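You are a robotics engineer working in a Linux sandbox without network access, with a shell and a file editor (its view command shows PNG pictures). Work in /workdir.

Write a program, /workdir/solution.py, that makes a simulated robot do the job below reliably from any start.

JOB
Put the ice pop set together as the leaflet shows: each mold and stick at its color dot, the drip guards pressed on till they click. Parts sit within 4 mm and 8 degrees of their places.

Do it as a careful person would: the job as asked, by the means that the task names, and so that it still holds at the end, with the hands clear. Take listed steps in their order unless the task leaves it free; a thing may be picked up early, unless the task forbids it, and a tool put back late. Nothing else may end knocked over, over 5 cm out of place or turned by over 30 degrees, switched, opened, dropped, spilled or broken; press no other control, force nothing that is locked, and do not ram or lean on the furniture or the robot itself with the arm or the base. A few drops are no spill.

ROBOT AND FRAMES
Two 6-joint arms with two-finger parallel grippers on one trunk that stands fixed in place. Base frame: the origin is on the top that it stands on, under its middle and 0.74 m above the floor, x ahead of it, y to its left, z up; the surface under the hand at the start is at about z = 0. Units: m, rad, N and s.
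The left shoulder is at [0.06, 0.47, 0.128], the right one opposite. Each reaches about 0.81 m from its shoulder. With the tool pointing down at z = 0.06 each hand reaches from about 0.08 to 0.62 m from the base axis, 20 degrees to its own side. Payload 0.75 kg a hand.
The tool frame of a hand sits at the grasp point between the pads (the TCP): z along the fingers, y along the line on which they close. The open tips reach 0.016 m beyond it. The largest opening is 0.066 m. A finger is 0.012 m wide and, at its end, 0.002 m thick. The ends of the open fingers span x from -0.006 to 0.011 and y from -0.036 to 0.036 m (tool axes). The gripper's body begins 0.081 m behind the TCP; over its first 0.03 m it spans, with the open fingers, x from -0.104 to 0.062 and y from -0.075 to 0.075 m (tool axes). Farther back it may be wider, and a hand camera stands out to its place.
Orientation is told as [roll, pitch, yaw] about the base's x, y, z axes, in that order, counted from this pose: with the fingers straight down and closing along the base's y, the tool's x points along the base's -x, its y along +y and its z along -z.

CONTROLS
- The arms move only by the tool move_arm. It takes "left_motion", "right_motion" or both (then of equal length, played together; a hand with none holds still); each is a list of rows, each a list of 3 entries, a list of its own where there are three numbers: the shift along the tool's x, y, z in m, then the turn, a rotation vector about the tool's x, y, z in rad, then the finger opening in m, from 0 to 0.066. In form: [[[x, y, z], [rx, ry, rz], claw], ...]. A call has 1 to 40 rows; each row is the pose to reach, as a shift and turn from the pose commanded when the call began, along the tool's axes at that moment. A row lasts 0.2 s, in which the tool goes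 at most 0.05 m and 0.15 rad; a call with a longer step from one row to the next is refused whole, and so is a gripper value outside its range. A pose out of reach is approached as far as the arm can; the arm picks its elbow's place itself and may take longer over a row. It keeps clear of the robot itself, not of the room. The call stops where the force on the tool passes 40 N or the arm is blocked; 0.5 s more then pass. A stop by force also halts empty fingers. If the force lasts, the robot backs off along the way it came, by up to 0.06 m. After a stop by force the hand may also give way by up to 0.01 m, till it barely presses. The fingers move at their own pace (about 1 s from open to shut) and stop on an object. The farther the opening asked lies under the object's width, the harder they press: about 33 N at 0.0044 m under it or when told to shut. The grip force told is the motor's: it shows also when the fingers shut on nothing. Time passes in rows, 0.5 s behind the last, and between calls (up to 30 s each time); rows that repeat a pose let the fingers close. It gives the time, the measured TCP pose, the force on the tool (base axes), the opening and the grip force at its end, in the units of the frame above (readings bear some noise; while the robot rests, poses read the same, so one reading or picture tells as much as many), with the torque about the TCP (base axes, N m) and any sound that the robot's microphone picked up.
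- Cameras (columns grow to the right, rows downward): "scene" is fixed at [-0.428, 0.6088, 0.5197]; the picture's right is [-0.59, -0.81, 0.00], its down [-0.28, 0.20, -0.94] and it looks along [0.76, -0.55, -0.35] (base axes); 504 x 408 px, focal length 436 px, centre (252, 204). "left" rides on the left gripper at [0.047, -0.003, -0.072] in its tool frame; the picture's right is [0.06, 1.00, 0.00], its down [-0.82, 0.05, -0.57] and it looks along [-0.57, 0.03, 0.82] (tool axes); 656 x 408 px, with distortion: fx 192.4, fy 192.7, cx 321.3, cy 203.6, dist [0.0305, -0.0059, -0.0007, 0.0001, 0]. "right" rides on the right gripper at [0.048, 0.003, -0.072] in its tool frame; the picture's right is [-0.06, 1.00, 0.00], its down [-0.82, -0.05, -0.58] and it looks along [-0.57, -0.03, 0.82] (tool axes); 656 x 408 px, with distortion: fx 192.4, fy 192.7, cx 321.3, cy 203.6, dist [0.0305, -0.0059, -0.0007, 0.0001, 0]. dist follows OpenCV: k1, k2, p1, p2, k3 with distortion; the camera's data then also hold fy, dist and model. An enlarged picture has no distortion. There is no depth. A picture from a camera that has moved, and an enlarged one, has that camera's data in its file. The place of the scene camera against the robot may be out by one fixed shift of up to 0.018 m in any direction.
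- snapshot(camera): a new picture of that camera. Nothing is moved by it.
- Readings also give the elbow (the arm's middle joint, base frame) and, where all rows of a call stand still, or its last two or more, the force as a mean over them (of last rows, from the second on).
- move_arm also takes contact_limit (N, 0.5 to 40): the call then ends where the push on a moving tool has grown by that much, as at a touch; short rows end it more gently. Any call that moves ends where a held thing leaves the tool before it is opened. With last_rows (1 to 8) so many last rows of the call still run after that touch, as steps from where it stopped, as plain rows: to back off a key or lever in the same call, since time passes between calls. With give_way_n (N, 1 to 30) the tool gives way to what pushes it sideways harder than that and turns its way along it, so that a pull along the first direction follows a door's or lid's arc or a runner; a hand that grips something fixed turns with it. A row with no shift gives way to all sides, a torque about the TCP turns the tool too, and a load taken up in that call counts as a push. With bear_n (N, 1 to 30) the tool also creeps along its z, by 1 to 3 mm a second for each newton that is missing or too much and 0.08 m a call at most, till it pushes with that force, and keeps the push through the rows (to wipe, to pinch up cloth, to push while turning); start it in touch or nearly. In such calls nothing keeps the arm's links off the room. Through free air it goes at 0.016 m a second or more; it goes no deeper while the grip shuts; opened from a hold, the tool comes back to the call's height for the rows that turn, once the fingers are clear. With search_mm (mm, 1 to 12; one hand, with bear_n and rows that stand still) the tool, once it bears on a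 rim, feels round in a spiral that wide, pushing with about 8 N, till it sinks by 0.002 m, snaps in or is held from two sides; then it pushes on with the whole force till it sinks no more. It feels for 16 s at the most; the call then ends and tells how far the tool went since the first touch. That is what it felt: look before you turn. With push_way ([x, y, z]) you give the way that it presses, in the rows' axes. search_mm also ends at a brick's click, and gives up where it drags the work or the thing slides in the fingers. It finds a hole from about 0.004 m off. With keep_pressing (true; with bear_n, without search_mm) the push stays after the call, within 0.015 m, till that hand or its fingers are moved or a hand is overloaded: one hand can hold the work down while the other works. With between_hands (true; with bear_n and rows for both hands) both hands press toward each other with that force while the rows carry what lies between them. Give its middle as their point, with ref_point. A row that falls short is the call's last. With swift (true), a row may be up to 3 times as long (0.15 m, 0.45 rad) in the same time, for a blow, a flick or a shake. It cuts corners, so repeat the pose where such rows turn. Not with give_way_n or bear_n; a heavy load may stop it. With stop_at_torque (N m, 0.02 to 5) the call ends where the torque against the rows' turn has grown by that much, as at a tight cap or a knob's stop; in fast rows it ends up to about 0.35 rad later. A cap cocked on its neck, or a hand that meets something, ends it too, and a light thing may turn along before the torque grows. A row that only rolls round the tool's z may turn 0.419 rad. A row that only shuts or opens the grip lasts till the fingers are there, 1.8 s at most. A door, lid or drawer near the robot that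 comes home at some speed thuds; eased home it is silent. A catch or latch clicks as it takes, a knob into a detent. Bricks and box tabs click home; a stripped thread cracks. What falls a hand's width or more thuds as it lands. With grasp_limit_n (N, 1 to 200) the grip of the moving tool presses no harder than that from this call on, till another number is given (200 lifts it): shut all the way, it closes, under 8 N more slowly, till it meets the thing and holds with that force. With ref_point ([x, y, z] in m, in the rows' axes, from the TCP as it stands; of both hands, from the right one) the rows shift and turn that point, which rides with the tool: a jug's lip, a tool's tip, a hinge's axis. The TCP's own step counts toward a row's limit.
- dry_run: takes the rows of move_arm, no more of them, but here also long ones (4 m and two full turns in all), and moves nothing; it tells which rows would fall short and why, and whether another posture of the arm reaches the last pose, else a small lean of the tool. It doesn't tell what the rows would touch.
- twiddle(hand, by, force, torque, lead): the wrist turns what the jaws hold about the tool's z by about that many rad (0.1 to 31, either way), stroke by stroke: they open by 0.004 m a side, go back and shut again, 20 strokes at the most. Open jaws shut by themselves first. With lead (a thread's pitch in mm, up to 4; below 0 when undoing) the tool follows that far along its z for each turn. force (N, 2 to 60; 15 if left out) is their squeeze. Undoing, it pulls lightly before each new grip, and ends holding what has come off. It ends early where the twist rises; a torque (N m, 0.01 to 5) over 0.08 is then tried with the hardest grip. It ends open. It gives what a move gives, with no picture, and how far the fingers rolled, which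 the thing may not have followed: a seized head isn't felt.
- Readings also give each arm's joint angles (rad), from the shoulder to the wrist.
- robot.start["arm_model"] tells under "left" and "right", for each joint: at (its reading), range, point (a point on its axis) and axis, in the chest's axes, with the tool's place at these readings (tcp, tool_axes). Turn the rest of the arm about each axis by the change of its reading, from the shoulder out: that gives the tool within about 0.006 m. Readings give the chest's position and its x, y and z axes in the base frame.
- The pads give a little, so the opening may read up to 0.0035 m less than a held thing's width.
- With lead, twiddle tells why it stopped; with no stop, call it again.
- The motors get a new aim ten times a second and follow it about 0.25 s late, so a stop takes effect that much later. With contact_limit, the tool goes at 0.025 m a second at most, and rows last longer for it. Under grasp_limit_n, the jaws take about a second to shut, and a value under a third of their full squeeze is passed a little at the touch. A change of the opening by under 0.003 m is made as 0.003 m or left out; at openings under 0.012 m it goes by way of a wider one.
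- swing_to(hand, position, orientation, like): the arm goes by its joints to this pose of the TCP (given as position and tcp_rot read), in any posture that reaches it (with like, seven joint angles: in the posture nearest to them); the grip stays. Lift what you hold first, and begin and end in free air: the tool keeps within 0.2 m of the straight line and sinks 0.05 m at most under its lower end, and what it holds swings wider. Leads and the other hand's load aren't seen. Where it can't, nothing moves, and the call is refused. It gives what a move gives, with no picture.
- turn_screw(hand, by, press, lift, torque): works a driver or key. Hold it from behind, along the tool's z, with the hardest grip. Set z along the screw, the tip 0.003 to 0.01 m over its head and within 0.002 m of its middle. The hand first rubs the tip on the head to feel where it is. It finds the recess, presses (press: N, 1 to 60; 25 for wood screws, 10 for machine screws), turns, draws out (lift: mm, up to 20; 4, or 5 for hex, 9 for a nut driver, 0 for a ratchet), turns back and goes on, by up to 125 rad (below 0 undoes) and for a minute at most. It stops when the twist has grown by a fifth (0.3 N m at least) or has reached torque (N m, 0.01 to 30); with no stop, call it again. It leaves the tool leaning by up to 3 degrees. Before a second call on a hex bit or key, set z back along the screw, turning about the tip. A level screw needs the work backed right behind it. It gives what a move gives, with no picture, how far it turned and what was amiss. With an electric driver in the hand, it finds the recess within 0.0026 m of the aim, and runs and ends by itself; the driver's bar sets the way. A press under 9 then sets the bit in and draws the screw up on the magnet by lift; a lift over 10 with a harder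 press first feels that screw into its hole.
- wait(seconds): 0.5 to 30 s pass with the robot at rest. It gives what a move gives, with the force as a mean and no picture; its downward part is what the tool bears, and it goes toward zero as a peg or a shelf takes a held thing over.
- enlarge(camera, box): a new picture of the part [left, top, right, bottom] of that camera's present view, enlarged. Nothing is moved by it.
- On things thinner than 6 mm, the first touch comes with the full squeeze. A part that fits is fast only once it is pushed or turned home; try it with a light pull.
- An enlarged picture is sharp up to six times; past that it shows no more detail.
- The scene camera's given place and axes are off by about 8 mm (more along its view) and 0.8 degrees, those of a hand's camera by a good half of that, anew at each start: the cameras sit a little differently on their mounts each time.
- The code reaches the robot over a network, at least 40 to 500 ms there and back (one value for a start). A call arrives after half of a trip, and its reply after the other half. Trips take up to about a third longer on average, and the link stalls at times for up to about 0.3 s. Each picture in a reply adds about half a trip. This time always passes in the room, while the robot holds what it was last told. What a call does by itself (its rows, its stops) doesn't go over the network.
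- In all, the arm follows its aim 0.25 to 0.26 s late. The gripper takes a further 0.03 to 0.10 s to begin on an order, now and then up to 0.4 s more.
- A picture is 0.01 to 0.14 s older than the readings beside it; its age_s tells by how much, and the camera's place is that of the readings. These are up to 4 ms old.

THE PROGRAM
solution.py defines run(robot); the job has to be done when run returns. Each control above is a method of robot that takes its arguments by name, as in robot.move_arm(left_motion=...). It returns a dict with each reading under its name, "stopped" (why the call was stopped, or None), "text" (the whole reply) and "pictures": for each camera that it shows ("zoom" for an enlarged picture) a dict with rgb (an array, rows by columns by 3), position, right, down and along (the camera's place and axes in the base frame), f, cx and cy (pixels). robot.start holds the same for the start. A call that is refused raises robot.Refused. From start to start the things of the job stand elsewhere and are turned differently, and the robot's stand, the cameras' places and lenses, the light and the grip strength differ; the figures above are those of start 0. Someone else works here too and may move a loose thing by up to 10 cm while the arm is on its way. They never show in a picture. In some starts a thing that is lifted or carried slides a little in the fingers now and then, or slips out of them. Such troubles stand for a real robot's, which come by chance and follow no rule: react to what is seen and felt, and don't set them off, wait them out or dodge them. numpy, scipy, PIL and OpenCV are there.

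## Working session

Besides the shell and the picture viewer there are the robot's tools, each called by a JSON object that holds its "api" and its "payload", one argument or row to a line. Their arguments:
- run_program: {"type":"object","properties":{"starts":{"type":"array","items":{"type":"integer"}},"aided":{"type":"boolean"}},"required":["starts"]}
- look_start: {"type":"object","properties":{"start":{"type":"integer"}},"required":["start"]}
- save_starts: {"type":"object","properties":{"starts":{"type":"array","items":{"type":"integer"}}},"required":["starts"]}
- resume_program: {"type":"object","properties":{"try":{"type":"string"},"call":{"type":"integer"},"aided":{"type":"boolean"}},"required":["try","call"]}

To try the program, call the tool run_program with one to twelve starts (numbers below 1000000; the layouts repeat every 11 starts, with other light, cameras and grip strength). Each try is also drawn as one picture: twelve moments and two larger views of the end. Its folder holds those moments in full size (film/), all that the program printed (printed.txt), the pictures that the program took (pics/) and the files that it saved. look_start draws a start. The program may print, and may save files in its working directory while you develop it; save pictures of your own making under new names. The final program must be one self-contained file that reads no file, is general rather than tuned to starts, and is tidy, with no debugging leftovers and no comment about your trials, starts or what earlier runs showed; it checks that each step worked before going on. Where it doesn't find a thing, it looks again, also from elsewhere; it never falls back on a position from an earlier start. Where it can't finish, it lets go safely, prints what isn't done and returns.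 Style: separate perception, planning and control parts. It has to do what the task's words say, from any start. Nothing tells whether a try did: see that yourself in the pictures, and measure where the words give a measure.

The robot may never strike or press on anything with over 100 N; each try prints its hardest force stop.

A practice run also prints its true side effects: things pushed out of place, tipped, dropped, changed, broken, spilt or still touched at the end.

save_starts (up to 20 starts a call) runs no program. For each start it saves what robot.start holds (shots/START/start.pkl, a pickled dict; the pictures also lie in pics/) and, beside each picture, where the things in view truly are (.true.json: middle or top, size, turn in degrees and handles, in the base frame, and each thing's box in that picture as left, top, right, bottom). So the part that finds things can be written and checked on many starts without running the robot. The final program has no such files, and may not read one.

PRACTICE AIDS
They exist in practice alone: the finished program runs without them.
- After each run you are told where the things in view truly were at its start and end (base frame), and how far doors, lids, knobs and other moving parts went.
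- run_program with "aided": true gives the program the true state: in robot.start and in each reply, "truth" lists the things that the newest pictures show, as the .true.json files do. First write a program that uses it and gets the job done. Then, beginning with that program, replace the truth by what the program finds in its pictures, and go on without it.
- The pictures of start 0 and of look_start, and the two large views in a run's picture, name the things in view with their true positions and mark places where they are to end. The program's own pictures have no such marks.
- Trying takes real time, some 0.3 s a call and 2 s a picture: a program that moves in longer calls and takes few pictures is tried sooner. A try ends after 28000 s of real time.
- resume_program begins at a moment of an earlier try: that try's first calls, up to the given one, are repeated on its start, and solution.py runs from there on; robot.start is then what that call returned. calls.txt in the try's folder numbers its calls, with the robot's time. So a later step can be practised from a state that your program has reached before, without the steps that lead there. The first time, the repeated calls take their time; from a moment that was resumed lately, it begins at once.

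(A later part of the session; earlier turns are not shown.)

```bash
cd /workdir; cat src/d_perception.py
```

```text
# ---------------------------------------------------------------------------------------------------------------------
# Perception
# ---------------------------------------------------------------------------------------------------------------------

NEAR_BOX, WIDE_BOX = (130, 0, 526, 246), (60, 0, 596, 333)
UNSEEN, DARK, OTHER, TABLE, WOOD, WHITE, RED, ORANGE, GREEN, BLUE = range(10)
UNDECIDED = 0.58
VIEW_PLAY = 0.5 * MM
TINTS = {RED: (1.3, -0.05), ORANGE: (0.55, -0.85), GREEN: (-0.55, -0.7), BLUE: (-0.55, 0.45)}
COLOUR_NAMES = {RED: "red", ORANGE: "orange", GREEN: "green", BLUE: "blue"}


def tints(rgb, blur=1.0):
    """For each pixel the logarithms of red over green and of blue over green, and of the brightest of the three."""
    logs = np.log(cv2.GaussianBlur(rgb, (0, 0), blur).astype(np.float32) + 8)
    return logs[..., ::2] - logs[..., 1:2], logs.max(-1)


class Palette:
    """The tint of the table in one camera, as its views show it, and that of white things, which follows from it."""
    USUAL_TABLE = (-0.085, -0.075)
    BETWEEN_ARMS = np.stack(combinations(np.arange(-0.05, 0.45, 0.005), np.arange(-0.5, 0.5, 0.005), [0.0]), -1)

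    def __init__(self, views=()):
        samples = [[self.USUAL_TABLE] * 20]
        for view in views:
            row, column, shown = view.locate(self.BETWEEN_ARMS)
            samples.append(tints(view.rgb)[0][row[shown], column[shown]])
        red, blue = np.vstack(samples).T
        greenish, steps = (red + blue < -0.06) & (np.abs(red - blue) < 0.25), np.arange(-0.5, 0.5, 0.01)
        counts = cv2.GaussianBlur(np.histogram2d(red[greenish], blue[greenish], bins=steps)[0], (0, 0), 2.5)
        self.table = steps[list(np.unravel_index(counts.argmax(), counts.shape))] + 0.005
        self.white = (self.table[0] - self.table[1] + 0.03) * np.array([0.5, -0.5])

    def labels(self, rgb):
        tint, light = tints(rgb)
        red, blue = np.moveaxis(tint - np.float32(self.white), -1, 0)
        smooth = cv2.blur(tint, (3, 3))
        # Lamps and shadows shift a tint between warm and cool, but hardly between green and magenta.
        metric = np.array([[1 / 0.2, 1 / 0.07], [-1 / 0.2, 1 / 0.07]], np.float32)
        from_table, from_white = [length((smooth - np.float32(centre)) @ metric) for centre in (self.table, self.white)]
        reddest_wood = 0.57 - 0.31 * np.exp(np.minimum(light - 5.55, 0) / 0.45)
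        rules = {DARK: light < np.log(np.where(red > 0.3, 50, 36)), RED: (red > 0.35) & (blue > 0.1 - 0.68 * red),
                 GREEN: (red < -0.2) & (blue < -0.3), BLUE: (red < 0.05) & (blue > np.maximum(0.18, red + 0.43)),
                 ORANGE: (red > reddest_wood) & (blue < -0.4 * red), WOOD: (red > 0.06) & (blue < -0.22) & (red - blue > 0.34),
                 TABLE: (from_table < from_white) & (from_table < 2.6), WHITE: from_white < 2.4}
        return np.select(list(rules.values()), list(rules), OTHER).astype(np.uint8)


def camera_pose(picture):
    axes = Rotation.from_matrix(np.column_stack([picture["right"], picture["down"], picture["along"]]))
    return make_pose(axes.as_matrix(), picture["position"])


class View:
    """An enlarged, hence undistorted, picture of a hand's camera."""

    def __init__(self, picture, calibration, joints, opening):
        self.rgb, self.calibration, self.joints, self.opening = picture["rgb"], calibration, joints, opening
        self.focal, self.centre = picture["f"], np.array([picture["cx"], picture["cy"]]) - 0.5
        self.update()

    def update(self, finger_margin=1.5 * MM):
        """Takes the camera's place, and where the fingers hide the scene, from the present calibration."""
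        self.camera = self.calibration.camera(self.joints)
        self.labels = self.calibration.palette.labels(self.rgb)
        self.free = np.ones(self.rgb.shape[:2], np.uint8)
        rail = box_surface(HAND_BOXES[0], 1.0)
        for corners in (finger_corners(self.opening, -1), finger_corners(self.opening, 1), rail):
            seen = place_points(invert(self.calibration.eye), corners)
            seen = (seen[:, None] + finger_margin * np.array([(1, 1, 0), (1, -1, 0), (-1, 1, 0), (-1, -1, 0)])).reshape(-1, 3)
            cv2.fillConvexPoly(self.free, cv2.convexHull(self.pixels(seen).round().astype(np.int32)), 0)
        self.free[:3], self.free[-3:], self.free[:, :3], self.free[:, -3:] = 0, 0, 0, 0

    def pixels(self, seen):
        """Where points in the camera's frame fall in the picture."""
        return self.focal * seen[..., :2] / np.maximum(seen[..., 2:], 0.004) + self.centre

    def locate(self, points):
        """Row and column of points of the base frame, and whether the picture shows that place."""
        back = invert(self.camera)
        x, y, z = (back[:3, :3] @ points.reshape(-1, 3).T + back[:3, 3:]).astype(np.float32).reshape(3, *points.shape[:-1])
        scale = np.float32(self.focal) / np.maximum(z, 0.004)
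        row = np.clip(y * scale + np.float32(self.centre[Y] + 0.5), 0, self.free.shape[0] - 1).astype(np.int32)
        column = np.clip(x * scale + np.float32(self.centre[X] + 0.5), 0, self.free.shape[1] - 1).astype(np.int32)
        return row, column, (self.free[row, column] > 0) & (z > 0.02)

    def profiles(self, pixels, normals, offsets):
        """The picture's colours across edges, smoothed along them."""
        along = normals[:, None, ::-1] * (1, -1)
        across = pixels[:, None] + offsets[..., None] * normals[:, None]
        return sum(cv2.remap(self.rgb, (across + step * along).astype(np.float32), None, cv2.INTER_LINEAR,
                             borderMode=cv2.BORDER_REPLICATE).astype(np.float32) for step in (-1.5, -0.5, 0.5, 1.5)) / 4


@dataclass
class Fit:
    pose: np.ndarray
    quality: float = 0.0  # the share of the expected edges that were found; middling where few are expected
    support: float = 0.0  # their number
    information: np.ndarray = None  # how firmly they fix the pose
    filled: float = 0.0  # how well the part's colour fills it
    agreement: float = 0.0  # that, less how far the colour runs on round it
    covered: float = 0.0  # how much of the patch of that colour it covers


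@dataclass
class Edges:
    """Expected edges: how they move (pixels) with the pose and with the view, and the strength at offsets across each."""
    motion: np.ndarray
    offsets: np.ndarray
    strength: np.ndarray
    weights: np.ndarray
    scale: np.ndarray


def hidden(eye, points, parts):
    """Which of the points lie behind one of the parts."""
    behind = np.zeros(len(points), bool)
    for part in parts:
        back = invert(part.pose)
        behind |= part.shape.hides(place_points(back, eye[None])[0], place_points(back, points))
    return behind


def in_holder(shape, pose):
    return shape is STICK and pose[Z, Z] > 0.9 and pose[Z, 3] < 0.075


def measure_edges(view, shape, pose, frame, reach, hiders):
    to_camera = invert(view.camera) @ pose
    indices, outline = shape.edges_seen(invert(to_camera)[:3, 3])
    points = place_points(pose, shape.points[indices])
    shown = view.locate(points)[2] & ((points[:, Z] > 2 * STICK_HOLDER_HALF[Z] + 0.004) | (not in_holder(shape, pose)))
    shown[shown] = ~hidden(view.camera[:3, 3], points[shown], hiders)
    if shown.sum() < 4:
        return None
    indices, outline, points = indices[shown], outline[shown], points[shown]
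    seen = place_points(to_camera, shape.points[indices])
    pixels, scale = view.pixels(seen), view.focal / seen[:, Z]
    along = (view.pixels(seen + 1e-4 * shape.directions[indices] @ to_camera[:3, :3].T) - pixels) / 1e-4
    normals = unit(along)[:, ::-1] * (1, -1)
    offsets = np.linspace(-1, 1, 41) * np.maximum(reach * scale, 4.0)[:, None]
    half_step = np.maximum(0.8, 0.5 * (offsets[:, 1:2] - offsets[:, :1]))
    change = np.log((view.profiles(pixels, normals, offsets + half_step) + 20)
                    / (view.profiles(pixels, normals, offsets - half_step) + 20))
    light = change.mean(-1)
    strength = np.hypot(light, 1.5 * length(change - light[..., None]))
    push = np.column_stack([normals, -(normals * seen[:, :2]).sum(1) / seen[:, Z]]) * scale[:, None]
    push = push @ (invert(view.camera) @ frame)[:3, :3]
    motion = np.hstack([push, np.cross(place_points(invert(frame), points), push), normals * scale[:, None]])
    weights = shape.lengths[indices] * length(along) / scale / (2.5 * MM)
    return Edges(motion, offsets, strength, weights * np.where(outline | (shape.kinds[indices] == MARK), 1, 0.3), scale)


def edge_peaks(edges):
    """Places and merits (0 to 1) of the strength's peaks across each edge."""
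    before, at, after = edges.strength[:, :-2], edges.strength[:, 1:-1], edges.strength[:, 2:]
    step = edges.offsets[:, 1:2] - edges.offsets[:, :1]
    places = edges.offsets[:, 1:-1] + step * np.clip(0.5 * (before - after) / np.minimum(before - 2 * at + after, -1e-6), -1, 1)
    merits = np.clip((at - 0.025) / 0.1, 0, 1) * (at / (at.max(1, keepdims=True) + 1e-6)) ** 0.3
    return places, merits * ((at > before) & (at >= after))


def search_twist(edges, spread, random):
    """Samples its way to the twist that lays the most edges on peaks; for starts too rough to refine."""
    merits = np.pad(edge_peaks(edges)[1], ((0, 0), (1, 1)))
    motion = edges.motion[:, :6] / (edges.offsets[:, 1:2] - edges.offsets[:, :1])
    mean, covariance, rows = np.zeros(6), np.diag(np.square(spread)), np.arange(len(motion))
    for width in (5, 3.5, 2.5, 1.8, 1.3, 1):
        nearness = np.exp(-0.5 * ((np.arange(41)[:, None] - np.arange(41)) / width) ** 2)
        reward = np.pad((merits[:, :, None] * nearness).max(1), ((0, 0), (1, 1)), constant_values=0.1)
        samples = random.multivariate_normal(mean, covariance, 400, method="eigh")
        columns = np.clip(samples @ motion.T + 21.5, 0, 42).astype(int)
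        scores = reward[rows, columns] @ edges.weights / edges.weights.sum() - 0.004 * np.square(samples / spread).sum(1)
        best = samples[np.argsort(-scores)[:30]]
        mean, covariance = best.mean(0), 1.3 * np.cov(best.T) + 0.1 * covariance
    return mean


def fit_edges(shape, pose, views, spread, frame, reach, hiders):
    """Lays a shape on the edges in the views. It may shift and turn by about `spread` along the axes of `frame`.

    Several views need not agree exactly: each may also shift a little in its own plane.
    """
    frame = shift(*pose[:3, 3]) if frame is None else frame
    spread = np.r_[spread, np.full(2 * len(views), VIEW_PLAY if len(views) > 1 else 1e-6)]
    start, state, random = invert(frame) @ pose, np.zeros(len(spread)), np.random.default_rng(0)
    reaches = [reach * 0.5 ** step for step in range(6) if reach * 0.5 ** step > 2 * MM] + [2 * MM, 1 * MM]
    for stage, reach in enumerate(reaches):
        moved, found = frame @ from_twist(state[:6]), []
        for index, (view, play) in enumerate(zip(views, state[6:].reshape(-1, 2))):
            edges = measure_edges(view, shape, shift(*view.camera[:3, :2] @ play) @ moved @ start,
                                  make_pose(frame[:3, :3], moved[:3, 3]), reach, hiders)
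            if edges is not None:
                edges.motion = np.hstack([edges.motion[:, :6], np.kron(np.eye(len(views))[index], edges.motion[:, 6:])])
                found.append(vars(edges).values())
        if not found:
            return Fit(pose, UNDECIDED)
        edges, before = Edges(*map(np.concatenate, zip(*found))), state
        if stage == 0 and reach > 3 * MM:
            state = np.r_[search_twist(edges, spread[:6], random), state[6:]]
        places, merits = edge_peaks(edges)
        finest = np.hypot(0.45, 0.15 * MM * edges.scale)
        for share in (0.2, 0.14, 0.1, 0.1, 0, 0, 0) if stage == len(reaches) - 1 else (0.2, 0.15, 0.1, 0.1):
            width = np.maximum(share * reach * edges.scale, finest)
            misses = places - (edges.motion @ (state - before))[:, None]
            likely = merits * np.exp(-0.5 * (misses / width[:, None]) ** 2)
            trust = edges.weights / (likely.sum(1) + 0.1) / width ** 2
            information = 0.25 * (edges.motion.T * trust * likely.sum(1)) @ edges.motion
            pull = 0.25 * edges.motion.T @ (trust * (likely * misses).sum(1)) - state / spread ** 2
            state = state + np.linalg.solve(information + np.diag(spread ** -2.0), pull)
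    hits = np.minimum(3 * merits, 1) * np.exp(-0.5 * (misses / (1.5 * finest[:, None])) ** 4)
    support = hits.max(1) @ edges.weights
    return Fit(frame @ from_twist(state[:6]) @ start, (support + 6 * UNDECIDED) / (edges.weights.sum() + 6), support,
               information[:6, :6])


def labels_at(view, labels, points):
    row, column, shown = view.locate(points)
    return labels[row, column] * shown


def covered_by(view, pose, pieces):
    """The pixels that convex pieces in this pose cover."""
    covered = np.zeros_like(view.labels)
    for corners in pieces:
        seen = place_points(invert(view.camera) @ pose, corners)
        if seen[:, Z].min() > 0.01:
            outline = cv2.convexHull(view.pixels(seen).round().astype(np.int32))
            cv2.fillConvexPoly(covered, outline, 1)
            cv2.polylines(covered, [outline], True, 1, 3)
    return covered > 0


def unexplained(view, known, colour=None):
    """The view's labels without what the known parts cover; the given colour stays where they have another."""
    labels = view.labels.copy()
    for part in known:
        labels[covered_by(view, part.pose, part.shape.pieces) & ((labels != colour) | (part.colour == colour))] = UNSEEN
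        if part.shape is STAND:
            labels[covered_by(view, part.pose, DOTS)] = UNSEEN
    return labels


class Finder:
    """Looks for a part of one shape and colour: first where the colour agrees in all views, then by its edges."""

    def __init__(self, shape, colour, views, known=()):
        self.shape, self.colour, self.views, self.known = shape, colour, views, known
        self.labels = [unexplained(view, known, colour) for view in views]
        self.around = rounded_outline(shape.half[X] + 0.012, shape.half[Y] + 0.012, 0.012, 0, 2)
        self.weights = np.array([0, 0.1, 0.7, 1, 1, 1] + [0.5] * 4, np.float32)
        self.weights[colour] = 1
        self.patches = []

    def share(self, points, doubt=0.3, hope=0.0):
        """The share of each row of points that has the colour, over all views and a fraction of one that is assumed."""
        count = np.full(points.shape[:-2], points.shape[-2])
        hits, total = hope * count, (hope + doubt) * count
        for view, labels in zip(self.views, self.labels):
            found = labels_at(view, labels, points)
            hits, total = hits + (found == self.colour).sum(-1), total + self.weights[found].sum(-1)
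        return hits / total

    def agreement(self, poses, count=None):
        """How well the colour fills the part in these poses and ends round it."""
        halo = 0.7 if self.colour == WHITE else 0.2
        return self.share(place_points(poses, self.shape.filling[:count])) - halo * self.share(place_points(poses, self.around))

    def sample_patches(self, spot):
        """Samples, in each view, the rays of the patch of the colour that lies most nearly on a spot."""
        steps = np.linspace(-1, 1, 81) * (length(self.shape.half) + 0.012)
        plane = np.stack(np.meshgrid(steps, steps, [0.0]), -1)[:, :, 0]
        off_centre, random, self.patches = length(plane) / steps[-1], np.random.default_rng(0), []
        for view, labels in zip(self.views, self.labels):
            eye = view.camera[:3, 3]
            points = spot + plane @ Rotation.align_vectors([spot - eye], [[0, 0, 1]])[0].as_matrix().T
            coloured = (labels_at(view, labels, points) == self.colour) & (off_centre < 1)
            patches, count = ndimage.label(coloured)
            if count:
                sizes = np.bincount(patches.ravel(), np.exp(-4 * off_centre.ravel() ** 2))[1:]
                chosen = points[np.isin(patches, 1 + np.flatnonzero(sizes > 0.3 * sizes.max()))]
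                self.patches.append((eye, random.permutation(chosen)[:120] - eye))

    def coverage(self, poses, count=None):
        """The share of the patches that the part covers in these poses."""
        back = invert(poses.reshape(-1, 4, 4))
        met = [self.shape.met_by(place_points(back, eye[None])[:, 0], rays[:count] @ np.swapaxes(back[:, :3, :3], 1, 2))
               for eye, rays in self.patches]
        return (np.hstack(met).mean(1) if met else np.zeros(len(back))).reshape(poses.shape[:-2])

    def clashes(self, poses):
        """Whether the part, in these poses, takes up room that a known part has."""
        points = place_points(poses, self.shape.filling[:16])
        inside = np.zeros(points.shape[:-1], bool)
        for part in self.known:
            near = length(poses[..., :3, 3] - part.pose[:3, 3]) < length(part.shape.half)
            if self.shape is not STICK or part.shape is STICK:
                for block in part.blocks():
                    inside[near] |= block.distance(points[near].reshape(-1, 3)).reshape(-1, 16) < 0
        return inside.mean(-1) > 0.55

    def guesses(self, supports, count, yaw_step):
        """Poses at rest on these points that agree with the colour, the best first."""
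        random, poses = np.random.default_rng(0), []
        for axis, angle in RESTS[self.shape]:
            rest = self.shape.resting(turn(axis, angle * DEG))
            middle = place_points(rest, self.shape.filling).mean(0)
            centres = supports + (0, 0, middle[Z])
            centres = random.permutation(centres[self.share(centres[:, None]) > 0.4])[:count * 8 // len(RESTS[self.shape])]
            yaws = np.arange(0, 360 if angle % 180 or self.shape is STAND else 180, yaw_step) * DEG
            poses.append((shift(*centres.T)[:, None] @ turn(Z, yaws) @ shift(*-middle) @ rest).reshape(-1, 4, 4))
        poses = np.concatenate(poses)
        scores = self.agreement(poses, 16)
        scores[scores > 0.35] *= ~self.clashes(poses[scores > 0.35])
        order = np.argsort(-scores)
        return poses[order[scores[order] > 0.35]]

    def spots(self, supports):
        """The places where such a part may lie, the likeliest first."""
        centres, spots = self.guesses(supports, 200, 30)[:, :3, 3], []
        while len(centres):
            spots.append(centres[0])
            centres = centres[length(centres[:, :2] - centres[0, :2]) > 0.7 * length(self.shape.half[:2]) + 0.015]
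        return spots

    def polish(self, pose):
        """Samples its way to the nearby pose that agrees best with the colour."""
        spread = np.array([0.005, 0.005, 0.003, 0.1, 0.1, 0.15]) * (1, 1, *[self.shape is not STAND] * 3, 1) + 1e-6
        random, mean, width, frame = np.random.default_rng(0), np.zeros(6), spread, shift(*pose[:3, 3])
        for _ in range(5):
            twists = random.normal(mean, width, (120, 6))
            poses = frame @ from_twist(twists) @ invert(frame) @ pose
            sunk = np.maximum(-place_points(poses, self.shape.filling)[..., Z].min(1), 0)
            scores = self.agreement(poses) + self.coverage(poses) - 0.003 * np.square(twists / spread).sum(1) - 10 * sunk
            best = twists[np.argsort(-scores)[:15]]
            mean, width = best.mean(0), 0.8 * best.std(0) + 0.3 * width
        return frame @ from_twist(mean) @ invert(frame) @ pose

    def fit(self, pose, spread=(0.004, 0.004, 0.004, 0.1, 0.1, 0.1), frame=None, reach=5 * MM):
        """Lays the part on its edges near a pose."""
        fit = fit_edges(self.shape, pose, self.views, spread, frame, reach, self.known)
        fit.filled, fit.agreement = self.share(place_points(fit.pose, self.shape.filling), 0.01, 0.03), self.agreement(fit.pose)
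        fit.covered = float(self.coverage(fit.pose))
        return fit

    def best_fit(self, pose, spread, frame=None):
        """The better of a fit that stays near a pose and one that looks farther."""
        return max((self.fit(pose, spread, frame, reach) for reach in (2 * MM, 5 * MM)), key=lambda fit: fit.quality)

    def identify(self, supports, spot):
        """The best fit, in whatever way of lying, near a spot."""
        self.sample_patches(spot)
        near = length(supports[:, :2] - spot[:2]) < 0.02 + 0.2 * length(self.shape.half)
        poses, fits = self.guesses(supports[near], 150, 15)[:6000], [Fit(shift(*spot))]
        poses = poses[np.argsort(-self.agreement(poses, 16) - self.coverage(poses, 30))]
        while len(poses) and len(fits) < (5 if self.shape is STAND else 20):
            fits.append(self.fit(self.polish(poses[0])))
            alike = np.einsum("ji,nji->ni", poses[0, :3, :3], poses[:, :3, :3])
            poses = poses[(alike[:, Z] < 0.93) | ((alike[:, X] if self.shape is STAND else np.abs(alike[:, X])) < 0.9)]
        random = np.random.default_rng(0)
        middle, heights = shift(*self.shape.pieces[0].mean(0)), np.unique(supports[near, Z].round(3))

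        def merit(fit):
            afloat = np.abs(place_points(fit.pose, self.shape.corners)[:, Z].min() - heights).min(initial=1)
            return (fit.quality + 0.5 * (fit.agreement + fit.covered) + 0.1 * np.log(fit.support + 1)
                    - np.clip(30 * afloat - 0.08, 0, 0.2))

        for attempt in range(24 if len(fits) > 1 and self.shape is not STAND else 0):
            fits.sort(key=merit, reverse=True)
            over = middle @ turn(Y, np.pi * (attempt % 4 == 0)) @ invert(middle)
            fits.append(self.fit(fits[attempt % 3].pose @ over @ from_twist(random.normal(0, [0.002] * 3 + [0.12] * 3))))
        return max(fits, key=merit)


def sight_stand(view, guess):
    """The stand in a view whose camera may be some centimetres and degrees from where it is thought to be."""
    finder = Finder(STAND, WHITE, [view])
    fits = [finder.fit(guess @ turn(Z, flip), [0.008] * 3 + [0.04] * 3, view.camera, reach)
            for flip in (0, np.pi) for reach in (0.03, 0.015, 0.006)]
    return finder.fit(max(fits, key=lambda fit: fit.quality).pose, [0.01] * 3 + [0.1] * 3, reach=2 * MM)


def seek_stand(view, supports):
    """The stand anywhere on these points, in one view."""
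    finder = Finder(STAND, WHITE, [view])
    fits = [sight_stand(view, finder.identify(supports, spot).pose) for spot in finder.spots(supports)[:2]]
    return max(fits, key=lambda fit: fit.quality, default=Fit(None))


def refit(part, view, known):
    """A part that should be within some millimetres of its pose."""
    spread = (0.003, 0.003, 0.0005, 0.004, 0.004, 0.03) if part.fixed else (0.003, 0.003, 0.002, 0.04, 0.04, 0.05)
    return Finder(part.shape, part.colour, [view], known).best_fit(part.pose, spread)


def follow_blade(view, stick, pads):
    """A held stick's pose, turned about its handle till it ends where its colour is seen to end; else None."""
    to_camera, flat = invert(view.camera), np.abs(pads[:3, Y] @ stick.pose[:3, :3]) < 0.7
    handle, blade = place_points(stick.pose, STICK.pieces[0] * flat), STICK.pieces[1] * flat
    rows = view.pixels(place_points(to_camera, handle))[:, Y]
    way = np.sign(view.pixels((to_camera @ stick.pose @ shift(z=-STICK.half[Z]))[:3, 3])[Y] - rows.mean())
    pivot = make_pose(pads[:3, :3], handle[np.argmax(way * rows)])
    poses = pivot @ turn(Y, np.arange(-45, 45, 0.15) * DEG) @ invert(pivot) @ stick.pose
    tips = blade[np.argmax(way * view.pixels(place_points(to_camera @ poses, blade))[..., Y] - 1e4 * (blade[:, Z] > 0), 1)]
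    line = view.pixels(place_points(to_camera @ poses, np.linspace(tips * (1, 1, 0) + (0, 0, 0.013), tips, 80, axis=1)))
    clear = (way * line[..., Y] > max(way * rows) + 3) & ((line > 0) & (line < np.array(view.free.shape[::-1]) - 1)).all(-1)
    column, row = np.moveaxis(np.where(clear[..., None], line.round(), 0).astype(int), -1, 0)
    usual = np.array(TINTS[stick.colour])
    coloured = (tints(view.rgb, 0.5)[0] - view.calibration.palette.white) @ usual > 0.25 * usual @ usual
    reaches = (np.where(coloured[row, column], 1, -2) * clear * length(np.gradient(line, axis=1))).sum(1)
    return poses[np.argmax(reaches)] if reaches.max() > 5 else None


def fit_in_hand(view, part, pads, known):
    """A held part, which can only have slid and turned between the pads."""
    finder = Finder(part.shape, part.colour, [view], known)
    spread = (0.003, 0.0007, 0.003, 0.015, 0.1, 0.015)
    if part.shape is STICK:
        return fit_stick_in_hand(finder, part, pads)
    near = finder.best_fit(part.pose, spread, pads)
    if near.quality > 0.75:
        return near
    x, z, angle = combinations(np.linspace(-0.012, 0.012, 7), np.linspace(-0.012, 0.016, 8), np.linspace(-0.8, 0.8, 13))
    poses = pads @ shift(x, 0, z) @ turn(Y, angle) @ invert(pads) @ part.pose
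    best = np.argsort(-finder.share(place_points(poses, part.shape.filling)))
    far = max((finder.fit(pose, spread, pads) for pose in poses[best[:100:5]]), key=lambda fit: fit.quality + fit.filled)
    return far if far.quality + far.filled > near.quality + near.filled + 0.12 else near


def fit_stick_in_hand(finder, stick, pads):
    """A held stick shows its lean only by where its blade ends; where that is hidden, it is taken not to have turned."""
    view, eye = finder.views[0], finder.views[0].camera[:3, 3]
    if hidden(eye, place_points(stick.pose, STICK.pieces[1][:1]), finder.known)[0]:
        return finder.best_fit(stick.pose, (0.002, 0.0007, 0.002, 0.015, 0.002, 0.015), pads)
    fit = finder.fit(stick.pose, (1e-4, 0.0007, 1e-4, 0.015, 0.001, 0.015), pads, 2 * MM)
    for _ in range(2):
        pose = follow_blade(view, replace(stick, pose=fit.pose), pads)
        if pose is None:
            return Fit(stick.pose)
        tip = (pose @ shift(z=-STICK.half[Z]))[:3, 3]
        x, _, z = (tip - eye) @ pads[:3, :3]
        along_ray = make_pose(pads[:3, :3], tip) @ turn(Y, np.arctan2(x, z))
        fit = finder.best_fit(pose, (0.0003, 0.0007, 0.003, 0.015, 0.03, 0.015), along_ray)
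    return fit
```

```bash
cd /workdir; cat src/e_calibration.py src/e_scene.py
```

```text
class Calibration:
    """Where an arm truly is for its readings: offsets of its joints, of its camera's mount and of its base."""
    SPREAD = np.array([0.02, 0.02, 0.02, 0.05, 0.03, 0.03] + [0.005] * 3 + [0.008] * 3 + [0.003] * 3 + [0.006] * 3)

    def __init__(self, side, mount, palette, errors=np.zeros(18)):
        self.side, self.mount, self.palette = side, mount, palette
        self.adopt(errors)

    def adopt(self, errors):
        self.errors = errors
        self.base = shift(*SHOULDER[self.side]) @ from_twist(errors[12:]) @ shift(*-SHOULDER[self.side])
        self.eye = self.mount @ from_twist(errors[6:12])

    def links(self, joints):
        return [self.base @ pose for pose in link_poses(self.side, joints + self.errors[:6])]

    def tool(self, joints):
        return self.base @ tool_pose(self.side, joints + self.errors[:6])

    def camera(self, joints):
        return self.tool(joints) @ self.eye

    def joints(self, tool):
        return solve_joints(self.side, invert(self.base) @ tool) - self.errors[:6]

    def sensitivity(self, joints, stand):
        """How the stand seems to shift and turn (in its own frame) for each error, then for a move on the table."""
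        seen = invert(self.camera(joints)) @ stand
        changed = [Calibration(self.side, self.mount, None, self.errors + step).camera(joints) for step in 1e-5 * np.eye(18)]
        slopes = np.moveaxis(to_twist(invert(seen) @ invert(np.array(changed)) @ stand), 0, -1) / 1e-5
        return np.concatenate([slopes, np.broadcast_to(np.eye(6)[:, [0, 1, 5]], slopes.shape[:-1] + (3,))], -1)


class Sighting:
    """The stand as one view shows it: its pose in the camera's frame, and how firmly (in its own frame)."""
    NOISE = np.array([0.4 * MM, 0.4 * MM, 0.5 * MM, 0.003, 0.002, 0.002])

    def __init__(self, view, fit):
        rotation = np.kron(np.eye(2), fit.pose[:3, :3])
        doubt = np.linalg.inv(rotation.T @ fit.information @ rotation + np.eye(6)) + np.diag(self.NOISE ** 2)
        self.view, self.seen = view, invert(view.camera) @ fit.pose
        self.firmness, self.misfit = np.linalg.cholesky(np.linalg.inv(doubt)).T, 0.0


def calibrate(calibrations, sightings):
    """Finds the errors with which all sightings show the stand in one place on the table; returns that place."""
    spread = np.concatenate([Calibration.SPREAD] * len(calibrations) + [np.full(3, 100)])
    stand = levelled(sightings[-1].view.camera @ sightings[-1].seen, STAND.half[Z])
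    for tolerance in (np.inf, 30, 10, 5, 4, 4):
        errors = np.concatenate([calibration.errors for calibration in calibrations] + [np.zeros(3)])
        information, pull = np.diag(spread ** -2.0), -errors / spread ** 2
        for sighting in sightings:
            calibration, joints = sighting.view.calibration, sighting.view.joints
            miss = sighting.firmness @ to_twist(invert(stand) @ calibration.camera(joints) @ sighting.seen)
            slope = np.zeros((6, len(spread)))
            columns = np.r_[18 * calibrations.index(calibration) + np.arange(18), -3:0]
            slope[:, columns] = sighting.firmness @ calibration.sensitivity(joints, stand)
            sighting.misfit = length(miss)
            trust = 1 / (1 + (sighting.misfit / tolerance) ** 2)
            information, pull = information + trust * slope.T @ slope, pull + trust * slope.T @ miss
        *steps, (x, y, yaw) = np.split(np.linalg.solve(information, pull), 18 * np.arange(1, len(calibrations) + 1))
        for calibration, step in zip(calibrations, steps):
            calibration.adopt(calibration.errors + step)
        stand = stand @ shift(x, y) @ turn(Z, yaw)
    return stand


def read_dots(stand, views):
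    """The colour of the dot at each slot."""
    dots = place_points(stand, np.array([rounded_outline(0.004, 0.004, 0.004, 0.009) + (x, DOT_Y, 0) for x in SLOT_X]))
    labels = np.hstack([labels_at(view, view.labels, dots) for view in views])
    return max(itertools.permutations(COLOUR_NAMES), key=lambda order: (labels == np.array(order)[:, None]).sum())
CELL = 0.005
CELLS = np.stack(np.meshgrid(np.arange(-0.5, 0.9, CELL), np.arange(-0.9, 0.9, CELL), 0.0, indexing="ij"), -1)[:, :, 0]
FARTHEST = 0.6
TALLEST = 0.27


def without_specks(mask, size):
    """The part of a mask of cells that a disc of this size can sweep."""
    disc = cv2.getStructuringElement(cv2.MORPH_ELLIPSE, (round(size / CELL) | 1,) * 2)
    return cv2.morphologyEx(mask.astype(np.uint8), cv2.MORPH_OPEN, disc) > 0


def signed_distance(mask):
    return CELL * (ndimage.distance_transform_edt(~mask) - ndimage.distance_transform_edt(mask))


def large_patches(mask, area):
    patches, count = ndimage.label(mask)
    return [patches == index for index in 1 + np.flatnonzero(np.bincount(patches.ravel())[1:] * CELL ** 2 > area)]


def cells_under(blocks, margin):
    under = np.zeros(CELLS.shape[:2], bool)
    for block in blocks:
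        near = length(CELLS[..., :2] - block.pose[:2, 3]) < length(block.half) + margin
        under[near] |= block.distance(CELLS[near] + (0, 0, block.pose[Z, 3])) < margin
    return under


def cells_shown(view, cells):
    return view.locate(cells)[2] & (length(cells - view.camera[:3, 3]) < FARTHEST)


class Ground:
    """A map of the table: how far it reaches, where it is bare, where boards lie and where something tall may stand."""

    def __init__(self, views, parts):
        labels = np.array([labels_at(view, unexplained(view, parts), CELLS) * cells_shown(view, CELLS) for view in views])
        seen, table, wood = (labels > DARK).sum(0), (labels == TABLE).sum(0), (labels == WOOD).sum(0)
        feet = cells_under([block for block in FIXED_BLOCKS if block.pose[Z, 3] < 0.05], 0.0)
        surely = np.any([feet] + large_patches(without_specks(table > 0.6 * seen, 0.03), 0.015), 0)
        top, whole = np.zeros((2, *feet.shape), np.uint8)
        outline = cv2.convexHull(np.argwhere(surely.T).astype(np.int32))
        cv2.fillConvexPoly(top, outline, 1)
        cv2.fillConvexPoly(whole, cv2.boxPoints(cv2.minAreaRect(outline)).round().astype(np.int32), 1)
        self.inward = -signed_distance(top > 0)
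        bare, wooden = (table > 0.3 * seen) & (self.inward > 0), (wood > 0.3 * seen) & (self.inward > 0)
        self.boards = [block for patch in large_patches(without_specks(wooden, 0.01), 0.012) for block in self.board(patch)]
        known = bare | wooden | cells_under([block for part in parts for block in part.blocks()] + self.boards, 0.008)
        self.bare = signed_distance(~bare | cells_under(self.boards, 0.0) | feet)
        self.tall = signed_distance(without_specks(~known & (whole > 0) & (signed_distance(feet) > 0.03), 0.035)) - 0.01
        self.open = ~without_specks(~known, 0.13) & (self.inward > 0) & ~feet

    @staticmethod
    def board(patch):
        """The blocks of the board that a wooden patch of cells shows."""
        centre, size, angle = cv2.minAreaRect(CELLS[patch][:, :2].astype(np.float32))
        pose, half = shift(*centre) @ turn(Z, (angle + 90 * (size[X] > size[Y])) * DEG), np.sort(size) / 2
        holders = MOLD_HOLDERS if length(half - MOLD_BOARD_HALF) < min(0.02, length(half - STICK_BOARD_HALF)) else []
        return [Block(pose, (*half, BOARD_TOP), 0.01)] + [Block(pose @ holder, MOLD_HOLDER_HALF) for holder in holders]

    def gaps(self, points):
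        """How far the points are from anything tall and from walls, which may stand a little beyond the table."""
        index = np.clip(((points[..., :2] - CELLS[0, 0, :2]) / CELL + 0.5).astype(int), 0, np.array(CELLS.shape[:2]) - 1)
        row, column = index[..., 0], index[..., 1]
        return np.minimum(self.inward[row, column] + 0.07, np.maximum(self.tall[row, column], points[..., Z] - TALLEST))


class Scene:
    """What is known of the table and of the parts on it."""

    def __init__(self):
        self.parts, self.dots, self.clicked = [], (), set()
        self.ground, self.first_seen, self.riders = None, [], []

    @property
    def stand(self):
        return next((part for part in self.parts if part.shape is STAND), None)

    def others(self, *parts):
        return [part for part in self.parts if part not in parts]

    def blocks(self, *without):
        """The obstacles on the table; a stick that was first seen upright stands in a holder."""
        holders = [Block(shift(*part.pose[:2, 3], STICK_HOLDER_HALF[Z]) @ turn(Z, heading_of(part.pose)), STICK_HOLDER_HALF)
                   for part in self.first_seen if in_holder(part.shape, part.pose)]
        return self.ground.boards + holders + [block for part in self.others(*without) for block in part.blocks()]

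    def colour(self, shape, slot):
        return WHITE if shape is GUARD else self.dots[slot]

    def missing(self, shape):
        """The colours of the parts of this shape whose place is not known."""
        colours = [self.colour(shape, slot) for slot in range(len(self.dots))]
        for part in self.parts:
            if part.shape is shape:
                colours.remove(part.colour)
        return colours

    def seated(self, shape, slot):
        """The part of this shape that sits at a slot, if any does."""
        return next((part for part in self.parts if part.shape is shape and (part.slot == slot or shape is STAND)), None)

    def seat(self, shape, slot):
        """The pose that a part is to have at a slot, or None while its base is not there."""
        base = self.seated(STEPS[shape].base, slot)
        return None if base is None else base.pose @ seat_on_base(shape, slot)

    def open_seats(self, shape):
        """For each slot that is ready for a part of this shape: the pose that it is to have."""
        return {slot: self.seat(shape, slot) for slot in range(len(self.dots))
                if self.seated(STEPS[shape].base, slot) and not self.seated(shape, slot)}

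    def borne_by(self, base):
        """The seated parts that rest on a part, directly or not."""
        above = list(STEPS)[[STAND, *STEPS].index(base.shape):]
        return [part for part in self.parts
                if part.slot is not None and part.shape in above and (part.slot == base.slot or base.shape is STAND)]

    def move(self, part, pose):
        """Takes in a new pose of a part. What is fixed stays level, and what it bears moves along."""
        change = (levelled(pose, part.pose[Z, 3]) if part.fixed else pose) @ invert(part.pose)
        for moved in [part] + self.borne_by(part):
            moved.pose = change @ moved.pose

    def forget(self, part):
        borne = self.borne_by(part)
        if part.shape is STAND:
            self.riders = [replace(rider, pose=invert(part.pose) @ rider.pose) for rider in borne]
        self.parts = self.others(part, *borne)

    def add(self, part):
        """Takes in a part; if it is where it belongs, it counts as seated from now on."""
        part.slot = None
        if part.shape is STAND:
            part.pose = levelled(part.pose, STAND.half[Z])
            self.parts += [replace(rider, pose=part.pose @ rider.pose) for rider in self.riders]
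        else:
            for slot, seat in self.open_seats(part.shape).items():
                if part.colour == self.colour(part.shape, slot) and sits(part.pose, seat, 4 * MM, 6 * DEG):
                    part.slot, part.pose = slot, levelled(part.pose, seat[Z, 3])
        self.parts.append(part)

    def supports(self, shape, near=(0, 0), within=np.inf):
        """The points on which a part of this shape may rest."""
        points = [CELLS[self.ground.open]]
        if shape is not STAND:
            points += [CELLS[cells_under([block], 0.0) & self.ground.open] + (0, 0, block.pose[Z, 3] + block.half[Z])
                       for block in self.blocks() if block.pose[Z, Z] > 0.99]
            points += [seat[:3, 3] + rounded_outline(0.001, 0.001, 0.001, -shape.half[Z]) for seat in self.open_seats(shape).values()]
        points = np.vstack(points)
        return points[length(points[:, :2] - near[:2]) < within]

    def free_spots(self, near, count):
        """Bare places with room round them, the nearest first."""
        spots = CELLS[(self.ground.bare > 0.045) & ~cells_under(self.blocks(), 0.055)]
        spots, chosen = spots[np.argsort(length(spots - near))], []
        while len(spots) and len(chosen) < count:
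            chosen.append(spots[0])
            spots = spots[length(spots - spots[0]) > 0.06]
        return np.reshape(chosen, (-1, 3))


def sits(pose, seat, distance, angle):
    """Whether a part is this near to a pose, either way round."""
    distances, angles = apart(pose, seat @ turn(Z, np.array([0, np.pi])))
    return distances[0] < distance and angles.min() < angle
```

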